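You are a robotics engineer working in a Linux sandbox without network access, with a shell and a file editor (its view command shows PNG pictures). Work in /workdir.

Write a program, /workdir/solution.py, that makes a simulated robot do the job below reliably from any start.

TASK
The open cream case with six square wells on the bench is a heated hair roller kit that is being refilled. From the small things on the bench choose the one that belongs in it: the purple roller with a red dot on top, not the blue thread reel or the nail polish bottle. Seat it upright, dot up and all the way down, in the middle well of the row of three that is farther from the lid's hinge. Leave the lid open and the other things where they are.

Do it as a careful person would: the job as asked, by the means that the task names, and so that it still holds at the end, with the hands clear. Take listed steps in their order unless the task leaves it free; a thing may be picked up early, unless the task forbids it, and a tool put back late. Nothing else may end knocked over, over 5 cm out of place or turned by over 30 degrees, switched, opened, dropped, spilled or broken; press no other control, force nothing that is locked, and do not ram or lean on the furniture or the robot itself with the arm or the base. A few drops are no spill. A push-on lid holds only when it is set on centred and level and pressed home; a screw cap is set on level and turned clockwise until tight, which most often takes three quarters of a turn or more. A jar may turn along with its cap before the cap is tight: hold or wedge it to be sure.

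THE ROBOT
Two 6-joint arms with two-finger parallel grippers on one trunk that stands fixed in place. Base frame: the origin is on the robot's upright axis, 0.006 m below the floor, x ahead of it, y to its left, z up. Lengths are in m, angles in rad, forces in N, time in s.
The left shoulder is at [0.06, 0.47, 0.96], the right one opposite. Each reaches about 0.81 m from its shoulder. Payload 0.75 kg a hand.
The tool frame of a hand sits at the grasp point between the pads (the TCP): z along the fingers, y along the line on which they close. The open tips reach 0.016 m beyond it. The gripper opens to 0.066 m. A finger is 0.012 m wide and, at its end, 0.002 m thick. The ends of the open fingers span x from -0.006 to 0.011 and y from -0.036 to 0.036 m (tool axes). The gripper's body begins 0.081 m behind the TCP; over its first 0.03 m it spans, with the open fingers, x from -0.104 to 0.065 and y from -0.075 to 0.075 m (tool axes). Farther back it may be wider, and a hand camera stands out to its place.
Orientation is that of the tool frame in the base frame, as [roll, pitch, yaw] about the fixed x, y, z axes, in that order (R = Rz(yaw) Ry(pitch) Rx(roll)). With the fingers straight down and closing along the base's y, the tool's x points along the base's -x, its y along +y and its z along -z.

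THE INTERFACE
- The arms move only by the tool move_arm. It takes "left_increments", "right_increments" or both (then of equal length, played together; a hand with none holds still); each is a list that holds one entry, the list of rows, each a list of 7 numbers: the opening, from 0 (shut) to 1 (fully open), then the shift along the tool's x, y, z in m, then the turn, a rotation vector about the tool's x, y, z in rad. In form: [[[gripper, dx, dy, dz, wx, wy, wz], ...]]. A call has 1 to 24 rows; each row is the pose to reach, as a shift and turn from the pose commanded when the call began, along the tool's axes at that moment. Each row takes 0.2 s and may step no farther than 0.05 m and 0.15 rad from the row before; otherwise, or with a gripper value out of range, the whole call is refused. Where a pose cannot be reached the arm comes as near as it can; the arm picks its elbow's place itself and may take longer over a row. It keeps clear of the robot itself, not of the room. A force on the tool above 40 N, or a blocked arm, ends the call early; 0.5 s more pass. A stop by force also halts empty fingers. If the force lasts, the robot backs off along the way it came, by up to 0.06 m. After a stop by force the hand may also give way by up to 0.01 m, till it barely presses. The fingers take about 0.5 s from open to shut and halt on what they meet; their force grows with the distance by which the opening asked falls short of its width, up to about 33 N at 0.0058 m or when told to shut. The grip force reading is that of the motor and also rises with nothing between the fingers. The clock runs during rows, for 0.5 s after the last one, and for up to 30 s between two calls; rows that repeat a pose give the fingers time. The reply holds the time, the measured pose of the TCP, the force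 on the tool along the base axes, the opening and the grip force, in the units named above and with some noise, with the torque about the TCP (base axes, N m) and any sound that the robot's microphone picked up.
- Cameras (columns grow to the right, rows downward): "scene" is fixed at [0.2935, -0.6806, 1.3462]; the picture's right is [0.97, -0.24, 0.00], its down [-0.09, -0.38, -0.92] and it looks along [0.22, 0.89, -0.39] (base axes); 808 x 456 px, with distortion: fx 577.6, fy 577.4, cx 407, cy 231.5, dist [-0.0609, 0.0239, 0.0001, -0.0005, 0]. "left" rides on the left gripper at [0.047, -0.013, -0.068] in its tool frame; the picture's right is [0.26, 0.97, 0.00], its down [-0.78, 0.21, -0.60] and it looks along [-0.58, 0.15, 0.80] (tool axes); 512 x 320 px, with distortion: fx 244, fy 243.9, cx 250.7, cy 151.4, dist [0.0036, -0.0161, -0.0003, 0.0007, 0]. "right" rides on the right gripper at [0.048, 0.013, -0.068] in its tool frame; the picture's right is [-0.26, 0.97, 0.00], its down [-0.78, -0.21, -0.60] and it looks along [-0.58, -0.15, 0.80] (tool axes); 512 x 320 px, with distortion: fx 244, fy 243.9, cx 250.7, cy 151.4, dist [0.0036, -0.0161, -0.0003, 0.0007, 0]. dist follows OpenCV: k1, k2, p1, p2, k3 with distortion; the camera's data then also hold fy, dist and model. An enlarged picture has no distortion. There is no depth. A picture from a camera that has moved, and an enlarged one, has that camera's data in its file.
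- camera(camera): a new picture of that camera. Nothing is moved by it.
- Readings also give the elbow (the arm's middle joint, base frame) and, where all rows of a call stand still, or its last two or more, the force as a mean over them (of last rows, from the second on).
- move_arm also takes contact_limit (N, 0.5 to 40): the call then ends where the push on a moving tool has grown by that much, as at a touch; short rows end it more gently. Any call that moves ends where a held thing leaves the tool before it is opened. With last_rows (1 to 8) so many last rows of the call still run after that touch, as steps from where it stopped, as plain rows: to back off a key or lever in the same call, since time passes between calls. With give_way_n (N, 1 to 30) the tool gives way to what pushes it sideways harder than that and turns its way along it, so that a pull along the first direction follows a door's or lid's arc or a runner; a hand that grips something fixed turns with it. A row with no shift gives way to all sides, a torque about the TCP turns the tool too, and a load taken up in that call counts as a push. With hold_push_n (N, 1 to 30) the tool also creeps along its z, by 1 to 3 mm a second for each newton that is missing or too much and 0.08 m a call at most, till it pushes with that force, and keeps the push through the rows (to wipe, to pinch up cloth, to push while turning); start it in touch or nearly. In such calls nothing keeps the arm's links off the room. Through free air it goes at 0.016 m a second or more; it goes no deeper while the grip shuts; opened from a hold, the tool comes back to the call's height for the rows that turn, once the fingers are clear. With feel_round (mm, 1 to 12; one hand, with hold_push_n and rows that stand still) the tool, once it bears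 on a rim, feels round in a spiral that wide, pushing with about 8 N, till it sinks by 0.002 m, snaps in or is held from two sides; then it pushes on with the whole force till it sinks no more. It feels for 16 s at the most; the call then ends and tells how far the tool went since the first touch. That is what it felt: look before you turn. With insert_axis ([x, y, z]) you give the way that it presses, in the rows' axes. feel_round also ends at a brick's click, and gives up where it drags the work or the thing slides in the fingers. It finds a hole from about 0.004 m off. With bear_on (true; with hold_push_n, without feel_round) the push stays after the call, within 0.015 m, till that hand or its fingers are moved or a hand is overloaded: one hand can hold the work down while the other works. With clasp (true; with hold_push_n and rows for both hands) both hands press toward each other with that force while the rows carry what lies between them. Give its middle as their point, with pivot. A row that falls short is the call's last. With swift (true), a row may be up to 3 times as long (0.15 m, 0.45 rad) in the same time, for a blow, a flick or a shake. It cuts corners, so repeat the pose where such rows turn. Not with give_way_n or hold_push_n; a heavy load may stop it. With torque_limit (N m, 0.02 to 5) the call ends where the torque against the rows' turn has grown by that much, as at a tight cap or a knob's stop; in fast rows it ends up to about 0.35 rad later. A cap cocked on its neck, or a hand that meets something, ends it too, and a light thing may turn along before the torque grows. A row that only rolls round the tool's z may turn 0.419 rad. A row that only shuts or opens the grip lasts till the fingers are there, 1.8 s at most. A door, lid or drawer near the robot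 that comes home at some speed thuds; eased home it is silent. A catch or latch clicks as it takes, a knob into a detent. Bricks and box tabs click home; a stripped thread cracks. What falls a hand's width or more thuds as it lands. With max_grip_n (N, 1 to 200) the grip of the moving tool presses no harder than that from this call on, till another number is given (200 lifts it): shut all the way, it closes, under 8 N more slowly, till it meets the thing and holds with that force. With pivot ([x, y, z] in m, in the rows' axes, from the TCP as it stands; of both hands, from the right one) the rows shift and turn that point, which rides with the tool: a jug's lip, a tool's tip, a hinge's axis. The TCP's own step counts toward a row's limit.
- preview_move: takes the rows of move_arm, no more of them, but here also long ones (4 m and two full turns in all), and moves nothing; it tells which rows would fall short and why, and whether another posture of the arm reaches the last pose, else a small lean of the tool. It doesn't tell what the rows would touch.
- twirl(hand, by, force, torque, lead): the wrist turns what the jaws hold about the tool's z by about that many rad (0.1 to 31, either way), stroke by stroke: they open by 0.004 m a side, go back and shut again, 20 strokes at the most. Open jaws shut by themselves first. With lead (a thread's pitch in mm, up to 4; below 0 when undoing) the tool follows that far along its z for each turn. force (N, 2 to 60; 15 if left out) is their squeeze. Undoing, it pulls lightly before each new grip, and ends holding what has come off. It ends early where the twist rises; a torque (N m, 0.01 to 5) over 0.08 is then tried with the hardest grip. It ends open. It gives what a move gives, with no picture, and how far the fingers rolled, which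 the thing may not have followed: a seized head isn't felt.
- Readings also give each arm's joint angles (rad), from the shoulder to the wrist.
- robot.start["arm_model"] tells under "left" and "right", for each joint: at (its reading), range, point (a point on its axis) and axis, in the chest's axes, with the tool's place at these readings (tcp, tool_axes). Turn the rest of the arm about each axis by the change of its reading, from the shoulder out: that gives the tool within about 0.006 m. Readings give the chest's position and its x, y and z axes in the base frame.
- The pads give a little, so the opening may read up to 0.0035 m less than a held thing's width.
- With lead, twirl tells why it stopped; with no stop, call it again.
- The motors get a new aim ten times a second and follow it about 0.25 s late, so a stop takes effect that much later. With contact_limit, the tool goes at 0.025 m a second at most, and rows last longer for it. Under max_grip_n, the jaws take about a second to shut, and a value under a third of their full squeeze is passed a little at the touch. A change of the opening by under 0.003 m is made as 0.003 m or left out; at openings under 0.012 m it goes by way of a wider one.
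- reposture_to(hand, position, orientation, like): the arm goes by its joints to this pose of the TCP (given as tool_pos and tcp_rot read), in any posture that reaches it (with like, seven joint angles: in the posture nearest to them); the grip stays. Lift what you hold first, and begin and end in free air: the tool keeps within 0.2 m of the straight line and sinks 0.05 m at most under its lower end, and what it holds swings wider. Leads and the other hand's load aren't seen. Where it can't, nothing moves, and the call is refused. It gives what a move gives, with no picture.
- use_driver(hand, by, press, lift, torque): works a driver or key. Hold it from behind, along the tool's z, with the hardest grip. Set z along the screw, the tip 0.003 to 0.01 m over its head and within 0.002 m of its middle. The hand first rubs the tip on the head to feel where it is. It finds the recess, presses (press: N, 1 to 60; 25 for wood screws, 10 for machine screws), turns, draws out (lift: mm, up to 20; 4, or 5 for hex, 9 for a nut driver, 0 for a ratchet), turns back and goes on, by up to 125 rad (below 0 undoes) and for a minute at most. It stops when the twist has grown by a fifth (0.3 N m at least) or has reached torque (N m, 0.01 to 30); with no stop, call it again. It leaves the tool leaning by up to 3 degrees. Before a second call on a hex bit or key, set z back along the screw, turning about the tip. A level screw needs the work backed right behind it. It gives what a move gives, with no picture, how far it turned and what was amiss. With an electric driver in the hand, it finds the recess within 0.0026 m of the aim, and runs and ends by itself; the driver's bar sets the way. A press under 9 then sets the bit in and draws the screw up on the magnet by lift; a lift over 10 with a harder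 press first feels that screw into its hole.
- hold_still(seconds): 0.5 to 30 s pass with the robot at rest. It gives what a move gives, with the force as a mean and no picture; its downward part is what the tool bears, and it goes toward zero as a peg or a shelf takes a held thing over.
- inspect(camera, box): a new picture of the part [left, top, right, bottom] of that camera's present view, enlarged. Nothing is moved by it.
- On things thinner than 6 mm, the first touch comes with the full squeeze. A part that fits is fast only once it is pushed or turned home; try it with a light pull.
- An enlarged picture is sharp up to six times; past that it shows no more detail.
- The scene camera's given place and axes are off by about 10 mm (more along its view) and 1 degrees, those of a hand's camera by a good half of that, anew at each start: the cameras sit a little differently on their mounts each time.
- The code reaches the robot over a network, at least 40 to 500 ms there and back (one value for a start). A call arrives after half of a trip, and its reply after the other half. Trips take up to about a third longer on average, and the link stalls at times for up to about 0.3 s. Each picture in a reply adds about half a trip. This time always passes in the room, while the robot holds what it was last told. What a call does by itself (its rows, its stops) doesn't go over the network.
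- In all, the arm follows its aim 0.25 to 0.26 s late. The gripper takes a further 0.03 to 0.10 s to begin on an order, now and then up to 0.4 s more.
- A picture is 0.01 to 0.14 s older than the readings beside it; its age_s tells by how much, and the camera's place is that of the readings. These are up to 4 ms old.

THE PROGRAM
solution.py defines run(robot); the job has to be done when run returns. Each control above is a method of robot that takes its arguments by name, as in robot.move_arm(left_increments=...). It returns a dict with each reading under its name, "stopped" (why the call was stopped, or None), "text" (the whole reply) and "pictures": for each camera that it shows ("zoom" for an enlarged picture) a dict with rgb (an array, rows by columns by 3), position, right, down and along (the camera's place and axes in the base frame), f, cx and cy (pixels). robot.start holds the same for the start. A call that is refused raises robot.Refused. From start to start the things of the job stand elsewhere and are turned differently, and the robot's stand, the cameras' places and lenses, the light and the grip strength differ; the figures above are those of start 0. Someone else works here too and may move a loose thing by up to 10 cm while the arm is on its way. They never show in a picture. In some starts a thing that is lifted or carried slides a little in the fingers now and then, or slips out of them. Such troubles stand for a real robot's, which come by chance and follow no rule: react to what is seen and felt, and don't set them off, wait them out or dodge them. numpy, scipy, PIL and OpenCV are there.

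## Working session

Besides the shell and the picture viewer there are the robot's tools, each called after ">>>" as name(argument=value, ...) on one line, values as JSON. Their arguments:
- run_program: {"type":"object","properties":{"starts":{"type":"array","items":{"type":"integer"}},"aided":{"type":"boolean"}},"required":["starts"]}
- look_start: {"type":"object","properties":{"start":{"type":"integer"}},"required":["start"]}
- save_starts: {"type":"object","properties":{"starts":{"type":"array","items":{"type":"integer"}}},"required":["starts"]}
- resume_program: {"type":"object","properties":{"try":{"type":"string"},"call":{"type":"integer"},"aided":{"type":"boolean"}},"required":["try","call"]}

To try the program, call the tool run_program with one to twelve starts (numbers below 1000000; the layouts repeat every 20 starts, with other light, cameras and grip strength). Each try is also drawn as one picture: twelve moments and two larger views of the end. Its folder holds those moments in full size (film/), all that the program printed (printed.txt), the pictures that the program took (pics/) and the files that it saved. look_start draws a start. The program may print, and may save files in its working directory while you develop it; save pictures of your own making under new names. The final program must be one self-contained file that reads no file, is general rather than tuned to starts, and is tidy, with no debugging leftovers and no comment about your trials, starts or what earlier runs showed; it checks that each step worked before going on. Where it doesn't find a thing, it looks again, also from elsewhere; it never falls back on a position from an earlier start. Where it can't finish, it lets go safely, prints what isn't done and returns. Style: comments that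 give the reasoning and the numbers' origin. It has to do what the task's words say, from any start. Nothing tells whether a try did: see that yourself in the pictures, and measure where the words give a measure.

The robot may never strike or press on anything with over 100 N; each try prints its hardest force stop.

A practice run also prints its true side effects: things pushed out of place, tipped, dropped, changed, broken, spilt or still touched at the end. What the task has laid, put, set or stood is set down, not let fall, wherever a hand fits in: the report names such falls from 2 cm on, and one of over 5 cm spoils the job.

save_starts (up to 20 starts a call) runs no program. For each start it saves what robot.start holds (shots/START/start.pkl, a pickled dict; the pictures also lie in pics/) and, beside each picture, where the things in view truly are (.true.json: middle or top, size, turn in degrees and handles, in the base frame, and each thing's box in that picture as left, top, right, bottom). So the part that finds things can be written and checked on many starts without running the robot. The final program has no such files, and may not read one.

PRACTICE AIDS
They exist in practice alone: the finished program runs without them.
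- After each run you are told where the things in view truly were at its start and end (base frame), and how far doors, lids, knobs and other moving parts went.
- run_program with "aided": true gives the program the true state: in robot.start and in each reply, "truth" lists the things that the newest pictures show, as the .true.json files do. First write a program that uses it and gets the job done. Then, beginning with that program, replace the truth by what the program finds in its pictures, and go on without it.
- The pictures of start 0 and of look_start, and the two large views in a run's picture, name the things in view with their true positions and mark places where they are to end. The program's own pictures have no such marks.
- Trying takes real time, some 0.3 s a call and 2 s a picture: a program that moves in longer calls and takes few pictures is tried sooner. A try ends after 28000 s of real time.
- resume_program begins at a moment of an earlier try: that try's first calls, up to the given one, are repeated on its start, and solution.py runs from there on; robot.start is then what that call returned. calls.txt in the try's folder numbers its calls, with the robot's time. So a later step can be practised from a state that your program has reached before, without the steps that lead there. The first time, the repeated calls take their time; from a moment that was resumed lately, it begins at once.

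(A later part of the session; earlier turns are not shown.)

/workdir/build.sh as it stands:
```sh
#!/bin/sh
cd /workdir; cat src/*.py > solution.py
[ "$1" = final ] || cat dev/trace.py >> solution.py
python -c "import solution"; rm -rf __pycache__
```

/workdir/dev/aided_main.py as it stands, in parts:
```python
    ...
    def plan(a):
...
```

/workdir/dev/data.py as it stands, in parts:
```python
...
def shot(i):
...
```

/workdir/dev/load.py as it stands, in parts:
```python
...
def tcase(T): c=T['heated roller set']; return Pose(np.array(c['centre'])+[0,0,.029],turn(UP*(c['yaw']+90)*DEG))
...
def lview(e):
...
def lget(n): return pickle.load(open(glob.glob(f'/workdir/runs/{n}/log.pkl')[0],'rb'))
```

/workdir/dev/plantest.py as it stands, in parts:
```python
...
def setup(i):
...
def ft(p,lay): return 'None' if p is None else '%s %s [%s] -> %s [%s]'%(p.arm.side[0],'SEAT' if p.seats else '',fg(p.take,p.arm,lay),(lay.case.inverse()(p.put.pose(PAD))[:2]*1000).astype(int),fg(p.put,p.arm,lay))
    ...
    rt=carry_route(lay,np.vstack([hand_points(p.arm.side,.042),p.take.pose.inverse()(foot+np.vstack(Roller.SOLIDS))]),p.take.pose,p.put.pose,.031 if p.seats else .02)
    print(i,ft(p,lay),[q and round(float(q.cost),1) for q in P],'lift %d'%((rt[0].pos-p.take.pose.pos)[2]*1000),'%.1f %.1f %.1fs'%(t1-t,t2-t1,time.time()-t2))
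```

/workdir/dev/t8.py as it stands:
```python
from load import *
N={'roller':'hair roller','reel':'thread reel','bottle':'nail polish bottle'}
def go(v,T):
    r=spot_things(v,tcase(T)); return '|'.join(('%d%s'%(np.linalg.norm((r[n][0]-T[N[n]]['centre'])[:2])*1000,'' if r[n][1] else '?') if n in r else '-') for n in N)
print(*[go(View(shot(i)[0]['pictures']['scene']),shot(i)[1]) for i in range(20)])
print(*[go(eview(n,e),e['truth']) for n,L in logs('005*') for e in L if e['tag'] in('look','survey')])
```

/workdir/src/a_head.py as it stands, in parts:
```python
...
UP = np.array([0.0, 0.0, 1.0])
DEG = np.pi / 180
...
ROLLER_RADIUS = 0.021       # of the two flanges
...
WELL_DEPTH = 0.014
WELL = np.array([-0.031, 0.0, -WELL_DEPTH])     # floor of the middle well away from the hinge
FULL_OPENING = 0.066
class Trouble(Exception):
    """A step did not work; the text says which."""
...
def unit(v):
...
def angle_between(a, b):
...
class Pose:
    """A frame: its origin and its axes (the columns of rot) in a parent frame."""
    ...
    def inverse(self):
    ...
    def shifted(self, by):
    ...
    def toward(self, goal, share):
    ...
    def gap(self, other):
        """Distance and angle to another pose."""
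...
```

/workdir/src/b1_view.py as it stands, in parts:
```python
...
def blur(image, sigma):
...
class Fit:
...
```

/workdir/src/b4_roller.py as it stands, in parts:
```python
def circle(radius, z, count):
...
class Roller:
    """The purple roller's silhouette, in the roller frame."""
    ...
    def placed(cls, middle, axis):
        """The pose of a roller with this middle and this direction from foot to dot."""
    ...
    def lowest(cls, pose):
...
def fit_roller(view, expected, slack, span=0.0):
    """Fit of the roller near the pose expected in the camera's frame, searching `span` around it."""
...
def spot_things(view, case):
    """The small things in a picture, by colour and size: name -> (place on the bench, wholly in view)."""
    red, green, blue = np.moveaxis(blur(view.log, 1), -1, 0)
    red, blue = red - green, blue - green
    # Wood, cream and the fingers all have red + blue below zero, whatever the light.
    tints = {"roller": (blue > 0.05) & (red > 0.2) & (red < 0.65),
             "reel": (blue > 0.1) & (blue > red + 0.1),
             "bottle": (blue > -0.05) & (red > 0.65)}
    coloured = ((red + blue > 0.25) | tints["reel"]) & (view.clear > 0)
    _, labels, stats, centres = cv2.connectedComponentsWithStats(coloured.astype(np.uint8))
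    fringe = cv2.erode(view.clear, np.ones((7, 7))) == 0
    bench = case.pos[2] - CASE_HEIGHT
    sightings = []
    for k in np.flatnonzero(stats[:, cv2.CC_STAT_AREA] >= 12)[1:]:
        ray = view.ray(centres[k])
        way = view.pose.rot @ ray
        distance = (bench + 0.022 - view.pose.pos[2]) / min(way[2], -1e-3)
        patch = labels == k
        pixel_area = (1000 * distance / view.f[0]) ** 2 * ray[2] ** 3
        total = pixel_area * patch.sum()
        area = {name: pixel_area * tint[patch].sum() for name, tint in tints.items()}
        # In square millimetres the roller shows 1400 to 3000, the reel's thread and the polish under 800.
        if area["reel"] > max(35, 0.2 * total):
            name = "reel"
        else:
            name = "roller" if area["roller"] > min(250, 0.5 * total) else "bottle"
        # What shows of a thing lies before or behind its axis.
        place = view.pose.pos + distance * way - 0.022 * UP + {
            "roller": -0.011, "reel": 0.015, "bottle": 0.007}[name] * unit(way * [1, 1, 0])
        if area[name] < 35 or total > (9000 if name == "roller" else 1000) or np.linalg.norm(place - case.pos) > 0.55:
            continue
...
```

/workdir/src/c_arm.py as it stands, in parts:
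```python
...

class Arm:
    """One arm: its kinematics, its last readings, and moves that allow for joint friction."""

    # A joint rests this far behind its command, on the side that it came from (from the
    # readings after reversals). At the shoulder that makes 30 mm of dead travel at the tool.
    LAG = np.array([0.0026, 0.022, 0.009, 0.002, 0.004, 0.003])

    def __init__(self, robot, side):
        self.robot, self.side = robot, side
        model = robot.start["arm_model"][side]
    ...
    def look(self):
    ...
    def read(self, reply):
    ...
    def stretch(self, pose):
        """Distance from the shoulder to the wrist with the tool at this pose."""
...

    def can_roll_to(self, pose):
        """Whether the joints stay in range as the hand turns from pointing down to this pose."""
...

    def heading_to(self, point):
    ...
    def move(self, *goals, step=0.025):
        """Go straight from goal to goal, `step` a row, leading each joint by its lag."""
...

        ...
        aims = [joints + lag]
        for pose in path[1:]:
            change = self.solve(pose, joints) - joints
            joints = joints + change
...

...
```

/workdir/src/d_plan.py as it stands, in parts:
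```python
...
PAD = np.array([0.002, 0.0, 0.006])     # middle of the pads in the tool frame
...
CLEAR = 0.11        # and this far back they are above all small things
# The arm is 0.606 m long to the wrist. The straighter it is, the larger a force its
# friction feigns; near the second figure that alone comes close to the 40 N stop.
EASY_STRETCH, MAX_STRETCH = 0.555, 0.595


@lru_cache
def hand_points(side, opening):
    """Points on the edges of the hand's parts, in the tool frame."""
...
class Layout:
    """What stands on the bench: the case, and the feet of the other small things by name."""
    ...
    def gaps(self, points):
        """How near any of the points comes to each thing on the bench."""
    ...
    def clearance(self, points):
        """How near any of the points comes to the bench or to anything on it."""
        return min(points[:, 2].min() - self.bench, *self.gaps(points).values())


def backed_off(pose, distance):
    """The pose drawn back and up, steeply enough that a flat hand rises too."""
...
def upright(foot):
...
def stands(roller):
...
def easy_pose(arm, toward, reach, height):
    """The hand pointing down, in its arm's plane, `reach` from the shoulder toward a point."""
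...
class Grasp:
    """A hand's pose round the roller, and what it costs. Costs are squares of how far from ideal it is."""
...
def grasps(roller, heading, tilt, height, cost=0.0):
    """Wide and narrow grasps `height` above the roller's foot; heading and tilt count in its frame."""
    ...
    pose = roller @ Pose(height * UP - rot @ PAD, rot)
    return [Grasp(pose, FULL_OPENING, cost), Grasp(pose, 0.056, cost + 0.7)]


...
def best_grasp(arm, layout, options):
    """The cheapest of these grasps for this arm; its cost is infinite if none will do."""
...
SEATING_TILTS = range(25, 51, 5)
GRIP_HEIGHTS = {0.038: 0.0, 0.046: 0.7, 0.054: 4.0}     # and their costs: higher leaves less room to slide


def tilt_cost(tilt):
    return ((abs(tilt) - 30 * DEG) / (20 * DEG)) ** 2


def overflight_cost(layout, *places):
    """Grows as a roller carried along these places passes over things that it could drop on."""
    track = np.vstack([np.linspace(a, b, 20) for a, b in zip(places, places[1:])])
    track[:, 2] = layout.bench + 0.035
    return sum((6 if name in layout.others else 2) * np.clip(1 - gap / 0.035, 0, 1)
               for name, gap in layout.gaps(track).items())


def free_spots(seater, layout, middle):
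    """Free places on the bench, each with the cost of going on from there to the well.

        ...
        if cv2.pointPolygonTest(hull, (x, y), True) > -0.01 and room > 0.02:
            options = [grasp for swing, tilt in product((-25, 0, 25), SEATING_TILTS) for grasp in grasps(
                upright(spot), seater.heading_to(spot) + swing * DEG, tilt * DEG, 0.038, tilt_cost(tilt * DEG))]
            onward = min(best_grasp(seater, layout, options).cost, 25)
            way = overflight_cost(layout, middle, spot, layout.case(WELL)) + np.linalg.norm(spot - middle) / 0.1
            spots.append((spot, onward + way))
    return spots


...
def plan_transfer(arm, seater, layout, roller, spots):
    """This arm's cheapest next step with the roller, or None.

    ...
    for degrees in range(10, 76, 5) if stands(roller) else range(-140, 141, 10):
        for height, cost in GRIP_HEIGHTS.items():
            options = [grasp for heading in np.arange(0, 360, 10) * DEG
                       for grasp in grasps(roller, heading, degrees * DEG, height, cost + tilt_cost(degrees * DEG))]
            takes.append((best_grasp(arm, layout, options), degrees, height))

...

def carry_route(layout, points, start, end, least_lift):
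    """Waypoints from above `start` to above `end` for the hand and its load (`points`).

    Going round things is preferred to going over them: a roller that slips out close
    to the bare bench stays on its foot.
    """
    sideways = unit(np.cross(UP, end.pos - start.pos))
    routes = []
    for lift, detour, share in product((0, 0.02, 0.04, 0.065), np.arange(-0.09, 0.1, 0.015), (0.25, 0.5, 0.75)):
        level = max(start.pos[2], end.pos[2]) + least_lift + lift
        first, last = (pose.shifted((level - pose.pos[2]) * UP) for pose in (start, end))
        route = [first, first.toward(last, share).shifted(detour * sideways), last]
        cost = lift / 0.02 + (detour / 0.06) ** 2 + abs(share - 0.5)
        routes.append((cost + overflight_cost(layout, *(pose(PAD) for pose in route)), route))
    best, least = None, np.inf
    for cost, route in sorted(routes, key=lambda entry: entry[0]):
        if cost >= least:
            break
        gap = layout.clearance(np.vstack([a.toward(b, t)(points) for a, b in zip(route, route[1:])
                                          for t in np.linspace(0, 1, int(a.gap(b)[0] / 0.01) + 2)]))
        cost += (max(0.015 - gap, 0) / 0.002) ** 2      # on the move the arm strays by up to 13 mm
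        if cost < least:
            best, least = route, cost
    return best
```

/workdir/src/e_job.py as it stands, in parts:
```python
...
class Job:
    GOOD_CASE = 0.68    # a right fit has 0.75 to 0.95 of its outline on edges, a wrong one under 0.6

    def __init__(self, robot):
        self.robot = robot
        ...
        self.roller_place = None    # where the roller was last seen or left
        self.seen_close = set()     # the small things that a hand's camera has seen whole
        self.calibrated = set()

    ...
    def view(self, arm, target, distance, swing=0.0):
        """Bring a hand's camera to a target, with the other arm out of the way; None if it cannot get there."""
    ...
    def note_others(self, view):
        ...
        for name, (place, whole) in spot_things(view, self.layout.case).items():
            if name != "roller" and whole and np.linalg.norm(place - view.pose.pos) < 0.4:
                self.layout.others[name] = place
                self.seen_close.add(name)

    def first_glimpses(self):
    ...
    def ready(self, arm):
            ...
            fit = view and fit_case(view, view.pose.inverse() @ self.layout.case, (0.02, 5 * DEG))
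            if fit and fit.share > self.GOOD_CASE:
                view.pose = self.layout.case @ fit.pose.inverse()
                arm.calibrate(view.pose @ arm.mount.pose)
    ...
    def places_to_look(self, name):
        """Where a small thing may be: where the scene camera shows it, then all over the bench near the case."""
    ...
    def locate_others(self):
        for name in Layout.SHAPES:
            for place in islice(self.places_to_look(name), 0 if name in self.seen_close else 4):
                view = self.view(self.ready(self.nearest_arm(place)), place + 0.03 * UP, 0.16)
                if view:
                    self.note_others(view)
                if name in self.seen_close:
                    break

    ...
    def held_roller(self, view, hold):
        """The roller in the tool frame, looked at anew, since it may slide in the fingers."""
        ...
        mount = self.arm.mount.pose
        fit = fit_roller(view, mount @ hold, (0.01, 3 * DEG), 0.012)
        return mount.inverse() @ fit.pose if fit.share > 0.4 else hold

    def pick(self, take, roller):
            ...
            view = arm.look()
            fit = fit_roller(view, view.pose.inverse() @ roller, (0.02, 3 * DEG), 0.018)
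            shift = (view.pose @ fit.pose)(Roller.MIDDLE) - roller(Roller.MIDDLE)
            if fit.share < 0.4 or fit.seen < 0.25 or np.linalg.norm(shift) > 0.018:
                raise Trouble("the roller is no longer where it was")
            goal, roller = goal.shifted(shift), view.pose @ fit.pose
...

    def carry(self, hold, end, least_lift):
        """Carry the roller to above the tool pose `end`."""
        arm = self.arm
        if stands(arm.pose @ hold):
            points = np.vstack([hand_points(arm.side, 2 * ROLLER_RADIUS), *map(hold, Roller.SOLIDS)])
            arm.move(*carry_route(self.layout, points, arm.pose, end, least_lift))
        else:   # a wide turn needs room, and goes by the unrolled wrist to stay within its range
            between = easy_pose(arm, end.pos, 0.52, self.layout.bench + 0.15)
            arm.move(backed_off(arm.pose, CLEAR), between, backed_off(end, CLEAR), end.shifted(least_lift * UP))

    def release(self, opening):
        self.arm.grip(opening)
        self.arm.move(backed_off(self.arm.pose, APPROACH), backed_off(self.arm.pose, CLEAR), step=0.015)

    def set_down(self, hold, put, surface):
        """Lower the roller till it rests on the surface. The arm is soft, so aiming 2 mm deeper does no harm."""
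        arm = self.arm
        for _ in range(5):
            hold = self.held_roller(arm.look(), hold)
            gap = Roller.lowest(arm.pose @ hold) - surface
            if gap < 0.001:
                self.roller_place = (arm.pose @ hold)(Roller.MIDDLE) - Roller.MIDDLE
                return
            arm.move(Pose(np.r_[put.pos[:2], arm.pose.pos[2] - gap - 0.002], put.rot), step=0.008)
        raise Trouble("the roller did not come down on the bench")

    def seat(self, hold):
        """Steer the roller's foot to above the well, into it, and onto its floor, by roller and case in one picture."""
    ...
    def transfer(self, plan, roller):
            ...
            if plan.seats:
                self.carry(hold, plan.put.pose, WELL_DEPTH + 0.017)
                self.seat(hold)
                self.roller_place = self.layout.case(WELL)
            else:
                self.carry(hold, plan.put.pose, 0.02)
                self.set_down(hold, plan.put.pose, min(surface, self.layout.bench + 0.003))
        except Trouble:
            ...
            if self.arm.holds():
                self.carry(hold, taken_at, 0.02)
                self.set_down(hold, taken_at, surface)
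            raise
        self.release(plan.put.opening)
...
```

```bash
cd /workdir/dev && cat > t9.py <<'E'
from load import *
N={'roller':'hair roller','reel':'thread reel','bottle':'nail polish bottle'}
for d in sorted(glob.glob('../runs/00[67]*')):
  n=d.split('/')[-1]; L=lget(n); T=shot(int(n.split('start')[1])%20)[1]; bench=tcase(T).pos[2]-.058; out={}
  for k,e in enumerate(L[:16]):
    if 'pick' in e['tag'] or 'set_down' in e['tag'] or 'seat' in e['tag']: continue
    v=lview(e); r,g,b=np.moveaxis(blur(v.log,1),-1,0); r,b=r-g,b-g
    col=((r+b>.25)|((b>.1)&(b>r+.1)))&(v.clear>0); _,lb,st,c=cv2.connectedComponentsWithStats(col.astype(np.uint8))
    for j in np.flatnonzero(st[:,4]>=40)[1:]:
        ray=v.ray(c[j]); w=v.pose.rot@ray; dist=(bench+.022-v.pose.pos[2])/min(w[2],-1e-3); p=v.pose.pos+dist*w; tot=(1000*dist/v.f[0])**2*ray[2]**3*st[j,4]
        nm=[m for m in N if np.linalg.norm((p-T[N[m]]['centre'])[:2])<.04]
        if not nm and 1200<tot<4000 and dist<.3: nm=['roller']
        if nm and dist<.4: out.setdefault((nm[0],e['cam'][0]),[]).append((tot,np.median(r[lb==j])*100,np.median(b[lb==j])*100))
  print(n[9:],*['%s.%s%s'%(k[0][:2],k[1],np.median(v,0).astype(int).tolist()) for k,v in sorted(out.items())])
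E
python t9.py | sed 's/, /,/g'
```

```text
2 bo.l[177,76,0] bo.r[366,77,17] re.l[49,-24,26] re.r[183,-10,23] ro.l[2636,27,21] ro.r[2422,31,19]
6 bo.r[546,72,20] re.l[301,-14,30] re.r[1615,13,27] ro.l[2706,38,29] ro.r[2536,21,19]
0 bo.l[382,73,2] bo.r[370,83,15] re.l[276,-8,30] ro.l[2227,26,11] ro.r[2812,41,22]
20 bo.l[242,77,2] bo.r[385,86,25] re.l[37,5,20] re.r[258,-7,24] ro.r[1422,34,21]
21 bo.l[388,93,14] bo.r[399,85,21] re.l[113,10,17] ro.l[2826,42,22] ro.r[2733,35,22]
23 bo.l[266,95,33] bo.r[475,83,14] re.l[245,0,25] re.r[199,-7,39] ro.l[2885,34,23] ro.r[2966,49,23]
24 bo.r[261,93,-6] re.l[217,7,21] re.r[303,18,28] ro.l[2850,46,13] ro.r[2846,46,15]
25 bo.l[67,87,-18] bo.r[354,81,0] re.l[176,6,22] re.r[209,-20,21] ro.r[2605,30,15]
27 bo.l[253,78,15] bo.r[372,84,1] re.l[22,-3,11] re.r[312,12,28] ro.l[2726,29,15] ro.r[2428,38,21]
28 bo.l[528,82,6] re.l[243,4,25] re.r[267,3,36] ro.r[2701,33,17]
29 bo.l[379,76,20] bo.r[486,66,10] re.l[290,-16,30] re.r[229,-10,28] ro.l[2882,23,28] ro.r[2814,30,18]
30 bo.r[445,74,12] re.r[145,9,16] ro.r[2884,36,22]
31 bo.r[478,87,14] re.l[217,3,29] ro.r[2060,36,23]
35 bo.r[319,75,0] re.l[199,7,24] re.r[307,-9,33] ro.l[3013,50,18] ro.r[3052,32,14]
```

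```bash
cd /workdir/dev && python - <<'E'
import pickle,numpy as np
for n in (25,30,31):
  L=pickle.load(open(f'../runs/008_start{n}/fr.pkl','rb'))
  print(*['%d:%d'%(e['s']*1000,np.linalg.norm(e['f'][0])) for e in sorted(L,key=lambda e:e['s']) if e['s']>.555])
E
cd ..; python - <<'E'
p='src/b4_roller.py'; s=open(p).read()
s=s.replace('(blue > 0.05) & (red > 0.2) & (red < 0.65)','(blue > 0.05) & (red > 0.1) & (red < 0.62)').replace('(red > 0.65)','(red > 0.62)')
s=s.replace('''        if area["reel"] > max(35, 0.2 * total):''','''        if area["roller"] < 600 and area["reel"] > max(35, 0.2 * total):''')
open(p,'w').write(s)
E
cd dev; python t8.py; cat > t10.py <<'E'
from load import *
N={'roller':'hair roller','reel':'thread reel','bottle':'nail polish bottle'}
for d in sorted(glob.glob('../runs/'+sys.argv[1])):
  n=d.split('/')[-1]; L=lget(n); T=shot(int(n.split('start')[1])%20)[1]; out=[]
  for k,e in enumerate(L[:16]):
    if k<3 or 'pick' in e['tag'] or 'set_down' in e['tag'] or 'seat' in e['tag']: continue
    r=spot_things(lview(e),tcase(T)); out.append('#%d:'%k+'|'.join(('%d%s'%(np.linalg.norm((r[n][0]-T[N[n]]['centre'])[:2])*1000,'' if r[n][1] else '?') if n in r else '-') for n in N))
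  print(n[9:],*out)
E
python t10.py '00[67]*'
```

```text
557:23 558:26 558:16 558:7 566:31 568:27 568:24 569:4 570:12 570:31 570:31 571:24 573:27 574:28 574:29 583:29 584:29 587:20
555:4 557:22 559:27 559:31 564:28 565:32 565:29 565:9 566:29 569:30 575:35 576:25 578:32 579:33 589:36
555:12 555:27 561:26 563:27 565:10 565:28 566:21 567:28 571:9 572:35 572:15 582:32 586:33
15|20|22 16|13|14 90|53|64 16|11|- 23|18|20 6|11|12 16|3|6 20|20|17 44|38|40 38|37|34 36|40|38 13|11|11 11|11|9 53|14|29 37|24|40 15|9|8 18|15|18 18|5|4 16|7|24 7|4|4
-|1?|- 7|-|4 -|-|50? 11|-|10 5?|9|15? 6|-|- 4|3|- 32?|4|- 3|6|5 12|5|- 3|2|- 6|-|- 7|6|8 16?|21|- 13|10|- -|24|- 2|13?|- 7|15|- 53?|7|- 9|4|- 7|5|8? -|-|190? 10|-|2 -|12|- 6|-|2? 3|7|13? 22|18?|- 11|-|- -|9|17? 9|-|4 4|1|12?
2 #3:3?|-|13? #4:-|-|- #5:22|-|8 #6:19?|-|- #7:5|-|- #15:153|-|-
6 #3:18?|21|- #4:-|10?|- #5:46|-|8 #6:49|3|-
0 #3:-|-|- #4:10|5|10 #5:-|-|- #6:6|-|5 #12:71|3|7
20 #3:-|-|- #4:-|-|- #5:-|7|7 #6:5|-|8?
21 #3:153?|-|36? #4:7|7|12 #5:6|-|7 #6:33?|-|- #7:7|-|8
23 #3:28?|4|1? #4:5?|-|498? #5:3|3|3 #6:7|4|8? #10:2|4|4? #14:23|6?|-
24 #3:-|3|- #4:-|-|151? #5:2|3?|7 #6:7|9|- #12:230|2|-
25 #3:6|1|- #4:8?|-|546? #5:12|3|3 #6:5|-|-
27 #3:-|-|14? #4:26?|-|- #5:13?|5|6 #6:7|-|8? #8:78|-|- #9:71|-|6 #10:80|4|10?
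28 #3:-|25?|40? #4:28|12|22 #5:-|-|- #6:13|6?|-
29 #3:-|9|- #4:7?|-|- #5:11|0|2 #6:3|4?|- #12:166|2|8? #13:167|3|4 #14:165|2|3 #15:169|4|4
30 #3:15|-|52 #4:15|-|- #5:-|9|2 #6:6|-|- #10:32|-|-
31 #3:57|28|- #4:32?|-|- #5:25|-|9 #6:12|-|-
35 #3:24|17|- #4:33?|-|- #5:29|5|7 #6:10|-|- #8:86|-|- #9:81|-|- #15:260|8|-
```

```bash
cd /workdir && python - <<'E'
p='src/d_plan.py'; s=open(p).read()
s=s.replace('''# The arm is 0.606 m long to the wrist. The straighter it is, the larger a force its
# friction feigns; near the second figure that alone comes close to the 40 N stop.
EASY_STRETCH, MAX_STRETCH = 0.555, 0.595
''','')
s=s.replace('''            way = overflight_cost(layout, middle, spot, layout.case(WELL)) + np.linalg.norm(spot - middle) / 0.1
''','''            legs = [(middle, spot), (spot, layout.case(WELL))]
            way = sum(overflight_cost(layout, *leg) + np.linalg.norm(leg[1] - leg[0]) / 0.05 for leg in legs)
''')
s=s.replace('(6 if name in layout.others else 2)','(6 if name in layout.others else 3)')
open(p,'w').write(s)
p='src/c_arm.py'; s=open(p).read()
s=s.replace('''class Arm:
''','''# The arm is 0.606 m long to the wrist. The straighter it is, the larger a force its
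# friction feigns; at the second figure that alone comes to 35 of the 40 N that stop it.
EASY_STRETCH, MAX_STRETCH = 0.555, 0.586


class Arm:
''',1)
s=s.replace('''    def can_roll_to''','''    def within_reach(self, pose):
        """The pose, drawn in toward the shoulder at its height if it would overstretch the arm."""
        for _ in range(3):
            excess = max(self.stretch(pose) - MAX_STRETCH, 0)
            pose = pose.shifted(excess * unit((self.shoulder - pose.pos) * [1, 1, 0]))
        return pose

    def can_roll_to''')
s=s.replace('''        for pose in path[1:]:
            change''','''        for pose in map(self.within_reach, path[1:]):
            change''')
open(p,'w').write(s)
E
cd dev; python plantest.py
```

```text
0 r  [sw-4 t40 h46 o66 s472 c2.2] -> [-135  -42] [sw0 t40 h46 o56 s548 c14.8] [None, 17.0] lift 60 0.2 0.8 0.2s
1 l SEAT [sw-15 t45 h46 o56 s556 c10.9] -> [-31   0] [sw0 t45 h90 o66 s457 c0.8] [11.8, 14.9] lift 75 0.6 1.3 0.0s
2 r  [sw-1 t35 h38 o66 s537 c0.1] -> [ -53 -207] [sw0 t35 h38 o66 s448 c16.1] [None, 16.2] lift 20 0.7 0.5 0.0s
3 l SEAT [sw25 t40 h46 o56 s544 c7.9] -> [-31   0] [sw0 t40 h90 o66 s492 c0.8] [8.7, 20.8] lift 75 0.4 1.5 0.0s
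4 r  [sw-3 t40 h38 o66 s512 c0.3] -> [-123  -41] [sw-20 t40 h38 o66 s555 c18.6] [None, 18.9] lift 84 0.3 0.7 0.5s
5 r  [sw3 t55 h38 o66 s562 c2.3] -> [-133  -23] [sw0 t55 h38 o66 s522 c18.0] [None, 20.4] lift 60 0.5 0.5 0.6s
6 l SEAT [sw-21 t25 h46 o66 s529 c1.1] -> [-31   0] [sw0 t25 h90 o66 s508 c0.7] [1.8, 17.2] lift 75 0.6 1.4 0.0s
7 l SEAT [sw-29 t40 h46 o66 s562 c5.3] -> [-31   0] [sw0 t40 h90 o66 s470 c0.8] [6.1, 13.6] lift 75 0.6 1.4 0.0s
8 r  [sw-4 t35 h38 o66 s531 c0.1] -> [-136  -47] [sw0 t35 h38 o66 s549 c16.8] [None, 16.9] lift 60 0.5 0.8 0.3s
9 l SEAT [sw-3 t45 h54 o66 s572 c16.5] -> [-31   0] [sw0 t45 h98 o66 s475 c0.0] [16.5, 16.6] lift 75 0.5 1.0 0.0s
10 r  [sw-4 t40 h38 o66 s550 c0.3] -> [-139  -41] [sw0 t40 h38 o66 s495 c17.9] [None, 18.2] lift 60 0.6 0.4 0.8s
11 r  [sw6 t55 h46 o66 s563 c3.4] -> [-138  -40] [sw0 t55 h46 o66 s450 c21.0] [None, 24.4] lift 60 0.5 0.8 0.5s
12 l SEAT [sw5 t50 h46 o66 s562 c2.9] -> [-31   0] [sw0 t50 h90 o66 s399 c0.8] [3.7, 12.5] lift 75 0.9 0.6 0.0s
13 r  [sw-2 t30 h38 o66 s522 c0.0] -> [-142  -53] [sw0 t30 h38 o66 s527 c17.2] [None, 17.2] lift 60 0.3 0.5 0.5s
14 l SEAT [sw-28 t40 h54 o66 s556 c11.7] -> [-31   0] [sw0 t40 h98 o66 s481 c0.0] [11.7, 14.4] lift 75 0.5 1.3 0.0s
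15 r  [sw-2 t60 h46 o66 s568 c5.1] -> [-136  -38] [sw0 t60 h46 o66 s486 c20.8] [None, 25.9] lift 60 0.3 0.7 0.5s
16 l SEAT [sw-17 t45 h46 o56 s546 c5.4] -> [-31   0] [sw0 t45 h90 o66 s451 c0.8] [6.3, 13.9] lift 75 0.6 1.4 0.0s
17 r  [sw8 t35 h38 o66 s505 c0.2] -> [-143  -54] [sw0 t35 h38 o66 s531 c15.1] [18.2, 15.2] lift 60 0.4 1.1 0.2s
18 l SEAT [sw32 t45 h46 o56 s554 c7.9] -> [-30   0] [sw0 t45 h90 o66 s475 c0.8] [8.7, 14.0] lift 75 0.5 1.4 0.0s
19 r  [sw-18 t15 h38 o66 s471 c0.7] -> [ -90 -186] [sw0 t15 h38 o66 s497 c15.5] [31.5, 16.2] lift 20 0.5 1.0 0.0s
```

```bash
cd /workdir/dev && cat > t11.py <<'E'
from plantest import *
rows={}
for i in (10,5,13,0):
    L,R,lay,foot=setup(i); print(i,lay.case.pos*1000,lay.case.inverse()(foot)*1000,end=' ')
    for x in np.arange(-.02,-.17,-.02):
        row=[]
        for y in np.arange(-.03,-.22,-.02):
            sp=lay.case((x,y,-.058)); room=lay.clearance(np.array([sp+.03*UP]))-.021
            if room<.008: row.append('  .'); continue
            o=[g for sw in range(-40,41,10) for t in range(25,61,5) for h,c in GRIP_HEIGHTS.items() for g in grasps(upright(sp),L.heading_to(sp)+sw*DEG,t*DEG,h,c+tilt_cost(t*DEG))]
            row.append('%3d'%min(best_grasp(L,lay,o).cost,99))
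        rows.setdefault(round(x*1000),[]).append(''.join(row))
print()
for x,r in rows.items(): print('%4d'%x,' |'.join(r))
E
python t11.py
```

```text
10 [541.  92. 899.] [  74.4 -189.7  -58. ] 5 [579. 134. 909.] [  42.6 -168.4  -58. ] 13 [597.  47. 907.] [   5.7 -197.5  -58. ] 0 [629.  76. 914.] [ -64.9 -218.1  -58. ] 
 -20   .  .  .  .  . 99 99 16  9 10 |  .  .  .  .  . 99 99 17 11 11 |  .  .  .  .  . 99 99 99 99 99 |  .  .  .  .  . 99 99 99 99 99
 -40   .  .  .  .  . 99 16 12  7  6 |  .  .  .  .  . 99 99 13  8  8 |  .  .  .  .  . 99 99 99 99 99 |  .  .  .  .  . 99 99 99 99 99
 -60   .  .  .  .  . 18 12  9  4  4 |  .  .  .  .  . 99 14 10  5  5 |  .  .  .  .  . 99 99 99 99 99 |  .  .  .  .  . 99 99 99 99 99
 -80   .  .  .  .  . 15 10  7  3  5 |  .  .  .  .  . 16 11  8  4  6 |  .  .  .  .  . 99 14 12 17 99 |  .  .  .  .  . 99 15 12 15 99
-100   .  .  .  .  . 14  5  3  4 10 |  .  .  .  .  . 14  5  4  5 10 |  .  .  .  .  . 15  7  8 15 99 |  .  .  .  .  . 15  7  8 17 99
-120   1  3  7  7  .  2  1  3  8  . |  1  3  7  6  .  2  1  3  9  . |  0  3  8  8  .  3  2  5 15  . |  0  2  7  9  .  3  2  5 15  .
-140   0  1  4  .  .  .  0  1  .  . |  0  1  4  .  .  .  0  2  .  . |  0  1  .  .  .  .  0  5  .  . |  0  1  5  .  .  .  1  4  .  .
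-160   0  0  .  .  .  .  .  0  .  . |  0  0  .  .  .  .  .  0  .  . |  0  0  .  .  .  .  .  2  .  . |  0  0  .  .  .  .  .  3  .  .
```

```bash
cd /workdir && python - <<'E'
p='src/d_plan.py'; s=open(p).read()
a=s.index('def carry_route')
s=s[:a]+'''def carry_route(layout, points, start, end, least_lift):
    """Waypoints from above `start` to above `end` for the hand and its load (`points`).

    It is the cheapest chain of places on a grid across the straight way. Going round things
    is preferred to going over them: close to the bare bench, a load can do least harm.
    """
    sideways = unit(np.cross(UP, end.pos - start.pos))
    level = max(start.pos[2], end.pos[2]) + least_lift
    grid = np.array([detour * sideways + lift * UP
                     for detour in np.arange(-6, 7) * 0.015 for lift in np.arange(6) * 0.015])
    steps = (np.linalg.norm(grid[:, None] - grid, axis=2) / 0.025) ** 4
    stages = np.linspace(0, 1, int(start.gap(end)[0] / 0.018) + 2)
    costs, routes = np.zeros(len(grid)), [[]] * len(grid)
    for share in stages:
        straight = start.toward(end, share)
        poses = [straight.shifted(offset + (level - straight.pos[2]) * UP) for offset in grid]
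        routes = [routes[before] + [pose] for before, pose in zip(np.argmin(costs + steps, axis=1), poses)]
        costs = np.min(costs + steps, axis=1) + grid[:, 2] / 0.03
        for k, pose in enumerate(poses):
            costs[k] += overflight_cost(layout, pose(PAD), pose(PAD)) / 2
            # On the move the arm strays by up to 13 mm.
            costs[k] += (max(0.017 - layout.clearance(pose(points)), 0) / 0.002) ** 2
        if share in (0, 1):
            costs[np.any(grid[:, :2], axis=1)] = np.inf
    return routes[np.argmin(costs)]


'''
s=s.replace('''def overflight_cost(layout, *places):
    """Grows as a roller carried along these places passes over things that it could drop on."""
    track = np.vstack([np.linspace(a, b, 20) for a, b in zip(places, places[1:])])
''','''def overflight_cost(layout, start, end):
    """Grows as a roller carried from start to end passes over things that it could drop on."""
    track = np.linspace(start, end, 20)
''')
s=s.replace('''            options = [grasp for swing, tilt in product((-25, 0, 25), SEATING_TILTS) for grasp in grasps(
                upright(spot), seater.heading_to(spot) + swing * DEG, tilt * DEG, 0.038, tilt_cost(tilt * DEG))]
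''','''            heading = seater.heading_to(spot)
            options = [grasp for swing, tilt, height in product((-20, 0, 20), SEATING_TILTS, (0.038, 0.046))
                       for grasp in grasps(upright(spot), heading + swing * DEG, tilt * DEG, height,
                                           hold_cost(tilt, height))]
''')
s=s.replace('''def tilt_cost(tilt):
    return ((abs(tilt) - 30 * DEG) / (20 * DEG)) ** 2
''','''def hold_cost(degrees, height):
    return ((abs(degrees) - 30) / 20) ** 2 + GRIP_HEIGHTS[height]
''')
s=s.replace('''        for height, cost in GRIP_HEIGHTS.items():''','''        for height in GRIP_HEIGHTS:''').replace('cost + tilt_cost(degrees * DEG))]','hold_cost(degrees, height))]')
open(p,'w').write(s)

p='src/e_job.py'; s=open(p).read()
s=s.replace('''            if name != "roller" and whole and np.linalg.norm(place - view.pose.pos) < 0.4:
                self.layout.others[name] = place
                self.seen_close.add(name)
''','''            sight = place - view.pose.pos
            blur_factor = sight @ sight / -sight[2]     # how far a misread direction moves the place, per rad
            if name != "roller" and whole and blur_factor < max(self.vagueness[name], self.SHARP):
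                self.layout.others[name], self.vagueness[name] = place, blur_factor
''').replace('blur_factor','vagueness')
s=s.replace('''        self.seen_close = set()     # the small things that a hand's camera has seen whole
''','''        self.vagueness = dict.fromkeys(Layout.SHAPES, 0.8)      # see note_others
''')
s=s.replace('''a wrong one under 0.6
''','''a wrong one under 0.6
    SHARP = 0.36        # vagueness of a close look from above, which is good to 10 mm
''')
s=s.replace('''            for place in islice(self.places_to_look(name), 0 if name in self.seen_close else 4):
''','''            for place in islice(self.places_to_look(name), 4 if self.vagueness[name] > self.SHARP else 0):
''').replace('''                if name in self.seen_close:
''','''                if self.vagueness[name] < self.SHARP:
''')
s=s.replace('''            if fit and fit.share > self.GOOD_CASE:
                view.pose = self.layout''','''            if fit and fit.share > 0.6:     # from the side, fewer edges show
                view.pose = self.layout''')
s=s.replace('''        fit = fit_roller(view, mount @ hold, (0.01, 3 * DEG), 0.012)
''','''        down = -UP @ self.arm.pose.rot
        fit = max((fit_roller(view, mount @ hold.shifted(slide * down), (0.01, 3 * DEG), 0.009)
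                   for slide in (0.0, 0.012, 0.024)), key=Fit.merit)
''')
s=s.replace('''            fit = fit_roller(view, view.pose.inverse() @ roller, (0.02, 3 * DEG), 0.018)
            shift = (view.pose @ fit.pose)(Roller.MIDDLE) - roller(Roller.MIDDLE)
            if fit.share < 0.4 or fit.seen < 0.25 or np.linalg.norm(shift) > 0.018:
''','''            fit = fit_roller(view, view.pose.inverse() @ roller, (0.02, 3 * DEG), 0.024)
            shift = (view.pose @ fit.pose)(Roller.MIDDLE) - roller(Roller.MIDDLE)
            # A change of posture alone shifts all that the hand sees by up to 20 mm.
            if fit.share < 0.4 or fit.seen < 0.25 or np.linalg.norm(shift) > 0.025:
''')
a=s.index('    def carry('); b=s.index('    def release(')
s=s[:a]+'''    def carry(self, hold, end, least_lift):
        """Carry the roller to above the tool pose `end`; returns how it is held then."""
        arm = self.arm
        if stands(arm.pose @ hold):
            points = np.vstack([hand_points(arm.side, 2 * ROLLER_RADIUS), *map(hold, Roller.SOLIDS)])
            route = carry_route(self.layout, points, arm.pose, end, least_lift)
        else:   # a wide turn needs room, and goes by the unrolled wrist to stay within its range
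            between = easy_pose(arm, end.pos, 0.52, self.layout.bench + 0.15)
            route = [backed_off(arm.pose, CLEAR), between, backed_off(end, CLEAR), end.shifted(least_lift * UP)]
        arm.move(route[0])
        lifted = self.held_roller(arm.look(), hold)
        slide = Roller.lowest(arm.pose @ hold) - Roller.lowest(arm.pose @ lifted)
        arm.move(*(pose.shifted(max(slide, 0) * UP) for pose in route[slide < 0.005:]))
        return self.held_roller(arm.look(), lifted)

'''.replace('route[slide < 0.005:]','(route if slide > 0.005 else route[1:])')+s[b:]
a=s.index('    def set_down('); b=s.index('    def seat(')
s=s[:a]+'''    def set_down(self, hold, put, surface):
        """Lower the roller to the surface, and on till it sinks no more. The soft arm presses with 0.4 N a mm."""
        arm = self.arm
        drop = Roller.lowest(arm.pose @ hold) - surface
        for probe in range(8):
            height = arm.pose.pos[2]
            arm.move(Pose(np.r_[put.pos[:2], height - (0.005 if probe else drop)], put.rot), step=0.008)
            if probe and height - arm.pose.pos[2] < 0.002:
                self.roller_place = (arm.pose @ hold)(Roller.MIDDLE) - Roller.MIDDLE
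                return
        raise Trouble("the roller did not come down on the bench")

'''+s[b:]
s=s.replace('''                self.carry(hold, plan.put.pose, WELL_DEPTH + 0.017)
                self.seat(hold)
''','''                hold = self.carry(hold, plan.put.pose, WELL_DEPTH + 0.017)
                self.seat(hold)
''').replace('''                self.carry(hold, plan.put.pose, 0.02)
''','''                hold = self.carry(hold, plan.put.pose, 0.02)
''').replace('''                self.carry(hold, taken_at, 0.02)
                self.set_down(hold, taken_at, surface)
''','''                self.set_down(self.carry(hold, taken_at, 0.02), taken_at, surface)
''')
open(p,'w').write(s)
E
cd dev; sed -i "s/'lift %d'%((rt\[0\].pos-p.take.pose.pos)\[2\]\*1000)/'lift',*[int((r.pos-p.take.pose.pos)[2]*100) for r in rt]/" plantest.py; python plantest.py | grep -v SEAT; cat > t12.py <<'E'
from load import *
for d in sorted(glob.glob('../runs/'+sys.argv[1])):
  n=d.split('/')[-1]; L=lget(n); out=[]; hold=None
  for k,e in enumerate(L[:26]):
    if e['opening']>.047 or not e['fits']: hold=None; continue
    v=lview(e); m=Pose(*e['mount']); old=Pose(*e['fits'][0][1])
    if hold is None: hold=m.inverse()@old; continue
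    down=-UP@(v.pose@m).rot
    f=max((fit_roller(v,m@hold.shifted(s*down),(.01,3*DEG),.009) for s in(0,.012,.024)),key=Fit.merit)
    out.append('%d:%d'%(f.share*100,round(((m.inverse()@f.pose).pos-hold.pos)@down*1000)))
  print(n[9:],*out)
E
python t12.py '00[67]*'
```

```text
0 r  [sw-4 t40 h46 o66 s472 c2.2] -> [-135  -42] [sw0 t40 h46 o56 s548 c14.8] [None, 17.0] lift 2 2 2 2 3 5 6 6 5 3 2 2 0.3 0.8 0.4s
2 r  [sw-1 t35 h38 o66 s537 c0.1] -> [ -53 -207] [sw0 t35 h38 o66 s448 c15.5] [None, 15.6] lift 2 2 2 2 2 2 2 2 2 1.4 0.4 0.3s
4 r  [sw-3 t30 h46 o66 s547 c0.7] -> [-123 -167] [sw20 t30 h46 o66 s496 c17.7] [None, 18.4] lift 2 2 2 2 2 2 2 2 2 0.6 0.8 0.3s
5 r  [sw3 t55 h38 o66 s562 c2.3] -> [-133  -23] [sw0 t55 h38 o66 s522 c17.9] [None, 20.2] lift 2 2 2 2 3 5 5 5 5 6 6 5 3 2 0.9 0.5 0.5s
8 r  [sw-4 t30 h38 o66 s548 c0.0] -> [ -59 -198] [sw20 t30 h38 o66 s529 c16.5] [None, 16.6] lift 2 2 2 2 2 1.0 0.7 0.2s
9 r  [sw-1 t30 h46 o66 s555 c1.1] -> [-141 -165] [sw20 t30 h46 o66 s482 c15.0] [16.5, 16.1] lift 2 2 2 2 2 2 2 2 0.9 1.1 0.3s
10 r  [sw-4 t40 h38 o66 s550 c0.3] -> [-139  -41] [sw0 t40 h38 o66 s495 c17.9] [None, 18.2] lift 2 2 2 2 2 2 2 2 2 3 3 5 6 6 5 3 1.1 0.4 0.6s
11 r  [sw6 t55 h46 o66 s563 c3.4] -> [-138  -40] [sw0 t55 h46 o66 s450 c21.0] [None, 24.4] lift 2 2 2 2 2 2 2 2 2 3 5 5 5 6 5 3 2 0.9 0.8 0.6s
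13 r  [sw-2 t30 h38 o66 s522 c0.0] -> [-142  -53] [sw0 t30 h38 o66 s527 c17.0] [None, 17.0] lift 2 2 2 2 2 2 2 3 5 6 5 3 2 0.5 0.6 0.5s
15 r  [sw-2 t60 h46 o66 s568 c5.1] -> [-136  -38] [sw0 t60 h46 o66 s486 c20.8] [None, 25.9] lift 2 2 2 2 2 2 2 3 5 5 6 6 6 5 3 2 0.7 0.7 0.6s
17 r  [sw8 t25 h46 o66 s541 c0.9] -> [-112 -159] [sw20 t25 h46 o66 s503 c14.3] [18.2, 15.1] lift 2 2 2 2 2 0.8 1.1 0.2s
19 r  [sw-18 t15 h38 o66 s471 c0.7] -> [-107 -168] [sw20 t15 h38 o66 s500 c15.0] [31.5, 15.7] lift 2 2 2 2 2 2 0.9 1.0 0.2s
2 94:0 93:0 92:0 88:0 87:0 88:0 89:0 82:0 87:0
6 90:0 88:0 87:0 91:0 93:0
0 96:18 96:18 91:0 91:0 93:0 92:0
20 95:0 95:0 95:0 94:0 94:0 93:0 92:0 94:0 93:0 96:0 94:0 97:0
21 98:0 95:0 95:0 95:0 95:0 91:2 94:2 93:2 96:2
23 94:0 95:0 83:0 81:0
24 93:6 93:6 95:0 94:0 92:0 86:0
25 83:10 87:10 88:10 89:9 88:10 88:10 94:9 90:8 89:4 89:4
27 94:0 97:0 90:0 92:0 92:0 94:4
28 89:0 86:0 90:0 93:0 92:0 89:0 95:0 91:0 89:0 97:0 97:0 97:0
29 83:0 77:1
30 97:33 99:33 99:33 96:31 86:31
31 95:0 93:0 92:0 92:0 95:0 83:3 93:3
35 91:0 96:0 93:0 90:0 85:0 94:0
```

```bash
cd /workdir && sed -i 's/for slide in (0.0, 0.012, 0.024))/for slide in (0.0, 0.012, 0.024, 0.036))/' src/e_job.py && cd dev && cat > t13.py <<'E'
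from plantest import *
rng=np.random.default_rng(int(sys.argv[1])); V=len(sys.argv)>3
def choose(L,R,lay,ro,trips):
    sp=free_spots(L,lay,ro(Roller.MIDDLE)); return min(filter(None,[plan_transfer(a,L,lay,ro,sp) for a in(L,R)]),key=lambda p:p.cost-4*trips*p.seats,default=None)
for k in range(int(sys.argv[2])):
    i=rng.integers(20); L,R,lay,foot=setup(i); t=time.time()
    while 1:
        a=rng.uniform(0,2*np.pi); ax=np.array([np.cos(a),np.sin(a),0]); u=rng.uniform()
        m=foot+u*(lay.case((-.13,-.04,-.058))-foot)+np.r_[rng.normal(size=2)*.025,.021]; ro=Roller.placed(m,ax)
        if min(lay.gaps(ro(np.vstack(Roller.SOLIDS+[circle(.02,z,12) for z in(.02,.032,.044)]))).values())>0: break
    out=['%d %s ax%d'%(i,(lay.case.inverse()(m)[:2]*1000).astype(int),(a/DEG+180)%360-180)]
    for trips in range(4):
        p=choose(L,R,lay,ro,trips)
        if p is None: out.append('NONE'); break
        if p.seats: out.append('seat%d'%p.cost); break
        ro=p.put.pose@p.take.pose.inverse()@ro; lean=angle_between(ro.z,UP)/DEG
        out.append(ft(p,lay) if V else '%s%d+%d lean%d'%(p.arm.side[0],p.take.cost,p.put.cost,round(lean)))
        if lean<20: ro=upright(np.r_[ro.pos[:2],lay.bench])
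    print(*out,'%ds'%(time.time()-t),sep=' | ',flush=True)
E
(OMP_NUM_THREADS=1 python t13.py 1 16 > o1.txt &  OMP_NUM_THREADS=1 python t13.py 2 16 > o2.txt; wait); cat o1.txt o2.txt
```

```text
9 [ -76 -121] ax-17 | NONE | 2s
10 [  27 -143] ax-76 | NONE | 2s
7 [ -90 -143] ax73 | r28+66 lean90 | r7+16 lean0 | seat2 | 10s
8 [ -32 -179] ax-165 | r8+20 lean0 | seat4 | 6s
5 [-121  -58] ax-129 | r7+15 lean0 | seat2 | 6s
2 [  89 -264] ax98 | NONE | 2s
8 [ -22 -178] ax101 | r45+101 lean90 | l18+17 lean0 | seat1 | 8s
16 [ -75 -183] ax-13 | r25+58 lean90 | r7+16 lean0 | seat2 | 11s
15 [ 123 -161] ax-147 | r15+21 lean0 | seat1 | 3s
8 [-124  -42] ax-62 | l32+82 lean90 | l20+17 lean15 | seat1 | 9s
13 [ -49 -141] ax64 | r28+61 lean90 | r7+17 lean0 | seat3 | 7s
15 [  77 -144] ax151 | NONE | 1s
0 [ -71 -142] ax-124 | r11+13 lean0 | seat2 | 3s
14 [ -87 -138] ax-1 | NONE | 2s
17 [-131  -64] ax151 | seat17 | 3s
5 [-142  -53] ax-57 | l21+55 lean90 | seat10 | 6s
16 [-184  -22] ax107 | seat10 | 5s
5 [  30 -139] ax-97 | NONE | 1s
4 [ -33 -214] ax-157 | r10+17 lean0 | seat3 | 5s
13 [   0 -161] ax140 | NONE | 1s
13 [ -48 -163] ax-110 | r9+16 lean0 | seat2 | 4s
17 [ -69 -138] ax70 | r29+69 lean90 | r10+22 lean15 | seat3 | 12s
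1 [-122 -136] ax-153 | NONE | 3s
0 [ -88 -213] ax106 | r27+98 lean90 | seat11 | 7s
10 [  -7 -137] ax160 | NONE | 2s
19 [-107 -146] ax131 | seat14 | 4s
19 [-138 -185] ax158 | NONE | 3s
4 [ -80 -149] ax164 | seat17 | 3s
4 [-125  -85] ax-70 | NONE | 2s
15 [-138  -46] ax146 | seat10 | 3s
12 [  -2 -184] ax-103 | r10+12 lean0 | seat2 | 5s
11 [ 123 -185] ax37 | r40+99 lean90 | r16+17 lean15 | seat1 | 6s
```

```bash
cd /workdir && python - <<'E'
p='src/d_plan.py'; s=open(p).read()
s=s.replace('''    return [Grasp(pose, FULL_OPENING, cost), Grasp(pose, 0.056, cost + 0.7)]''','''    return [Grasp(pose, FULL_OPENING, cost), Grasp(pose, 0.056, cost + 0.7), Grasp(pose, 0.050, cost + 5)]''')
s=s.replace('''GRIP_HEIGHTS = {0.038: 0.0, 0.046: 0.7, 0.054: 4.0}     # and their costs: higher leaves less room to slide''','''# With their costs. Higher leaves less room to slide; the low ones are for getting it out of a corner.
GRIP_HEIGHTS = {0.038: 0.0, 0.046: 0.7, 0.054: 4.0, 0.028: 4.0, 0.018: 6.0, 0.008: 10.0}''')
s=s.replace('''        """How near any of the points comes to the bench or to anything on it."""
        return min(points[:, 2].min() - self.bench, *self.gaps(points).values())''','''        """How near any of the points comes to anything on the bench, or to the bench, which may be grazed."""
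        return min(points[:, 2].min() - self.bench + 0.006, *self.gaps(points).values())''')
open(p,'w').write(s)
E
cd dev; (OMP_NUM_THREADS=1 python t13.py 1 16 > o1.txt &  OMP_NUM_THREADS=1 python t13.py 2 16 > o2.txt; wait); cat o1.txt o2.txt
```

```text
9 [ -76 -121] ax-17 | NONE | 5s
10 [  27 -143] ax-76 | r15+17 lean0 | seat1 | 9s
7 [ -90 -143] ax73 | l23+17 lean15 | seat1 | 17s
8 [ -32 -179] ax-165 | r5+20 lean0 | seat4 | 12s
5 [-121  -58] ax-129 | seat18 | 8s
2 [  89 -264] ax98 | r25+22 lean15 | seat3 | 12s
8 [ -22 -178] ax101 | r28+27 lean15 | seat3 | 13s
16 [ -75 -183] ax-13 | r22+18 lean15 | seat1 | 17s
15 [ 123 -161] ax-147 | r6+21 lean0 | seat3 | 7s
8 [-124  -42] ax-62 | l24+19 lean15 | seat1 | 11s
13 [ -49 -141] ax64 | r24+59 lean90 | r6+17 lean0 | seat3 | 19s
15 [  77 -144] ax151 | NONE | 2s
0 [ -71 -142] ax-124 | r10+13 lean0 | seat2 | 8s
14 [ -87 -138] ax-1 | r27+21 lean15 | seat1 | 18s
17 [-131  -64] ax151 | seat14 | 7s
5 [-142  -53] ax-57 | l21+19 lean15 | seat1 | 13s
16 [-184  -22] ax107 | seat7 | 15s
5 [  30 -139] ax-97 | r22+20 lean0 | seat4 | 8s
4 [ -33 -214] ax-157 | r9+17 lean0 | seat3 | 10s
13 [   0 -161] ax140 | r14+20 lean15 | seat1 | 8s
13 [ -48 -163] ax-110 | r7+16 lean0 | seat2 | 10s
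17 [ -69 -138] ax70 | r26+60 lean90 | r6+16 lean0 | seat2 | 25s
1 [-122 -136] ax-153 | r21+22 lean15 | seat1 | 18s
0 [ -88 -213] ax106 | r28+69 lean90 | r12+17 lean0 | seat2 | 22s
10 [  -7 -137] ax160 | r25+31 lean15 | seat8 | 13s
19 [-107 -146] ax131 | seat12 | 9s
19 [-138 -185] ax158 | r35+68 lean90 | r23+54 lean90 | r9+21 lean15 | seat3 | 38s
4 [ -80 -149] ax164 | seat15 | 7s
4 [-125  -85] ax-70 | l31+85 lean90 | l19+15 lean15 | seat1 | 18s
15 [-138  -46] ax146 | seat7 | 6s
12 [  -2 -184] ax-103 | r7+12 lean0 | seat2 | 10s
11 [ 123 -185] ax37 | r41+92 lean90 | r25+19 lean15 | seat1 | 23s
```

```bash
cd /workdir && ./build.sh
```

```text
(no output)
```

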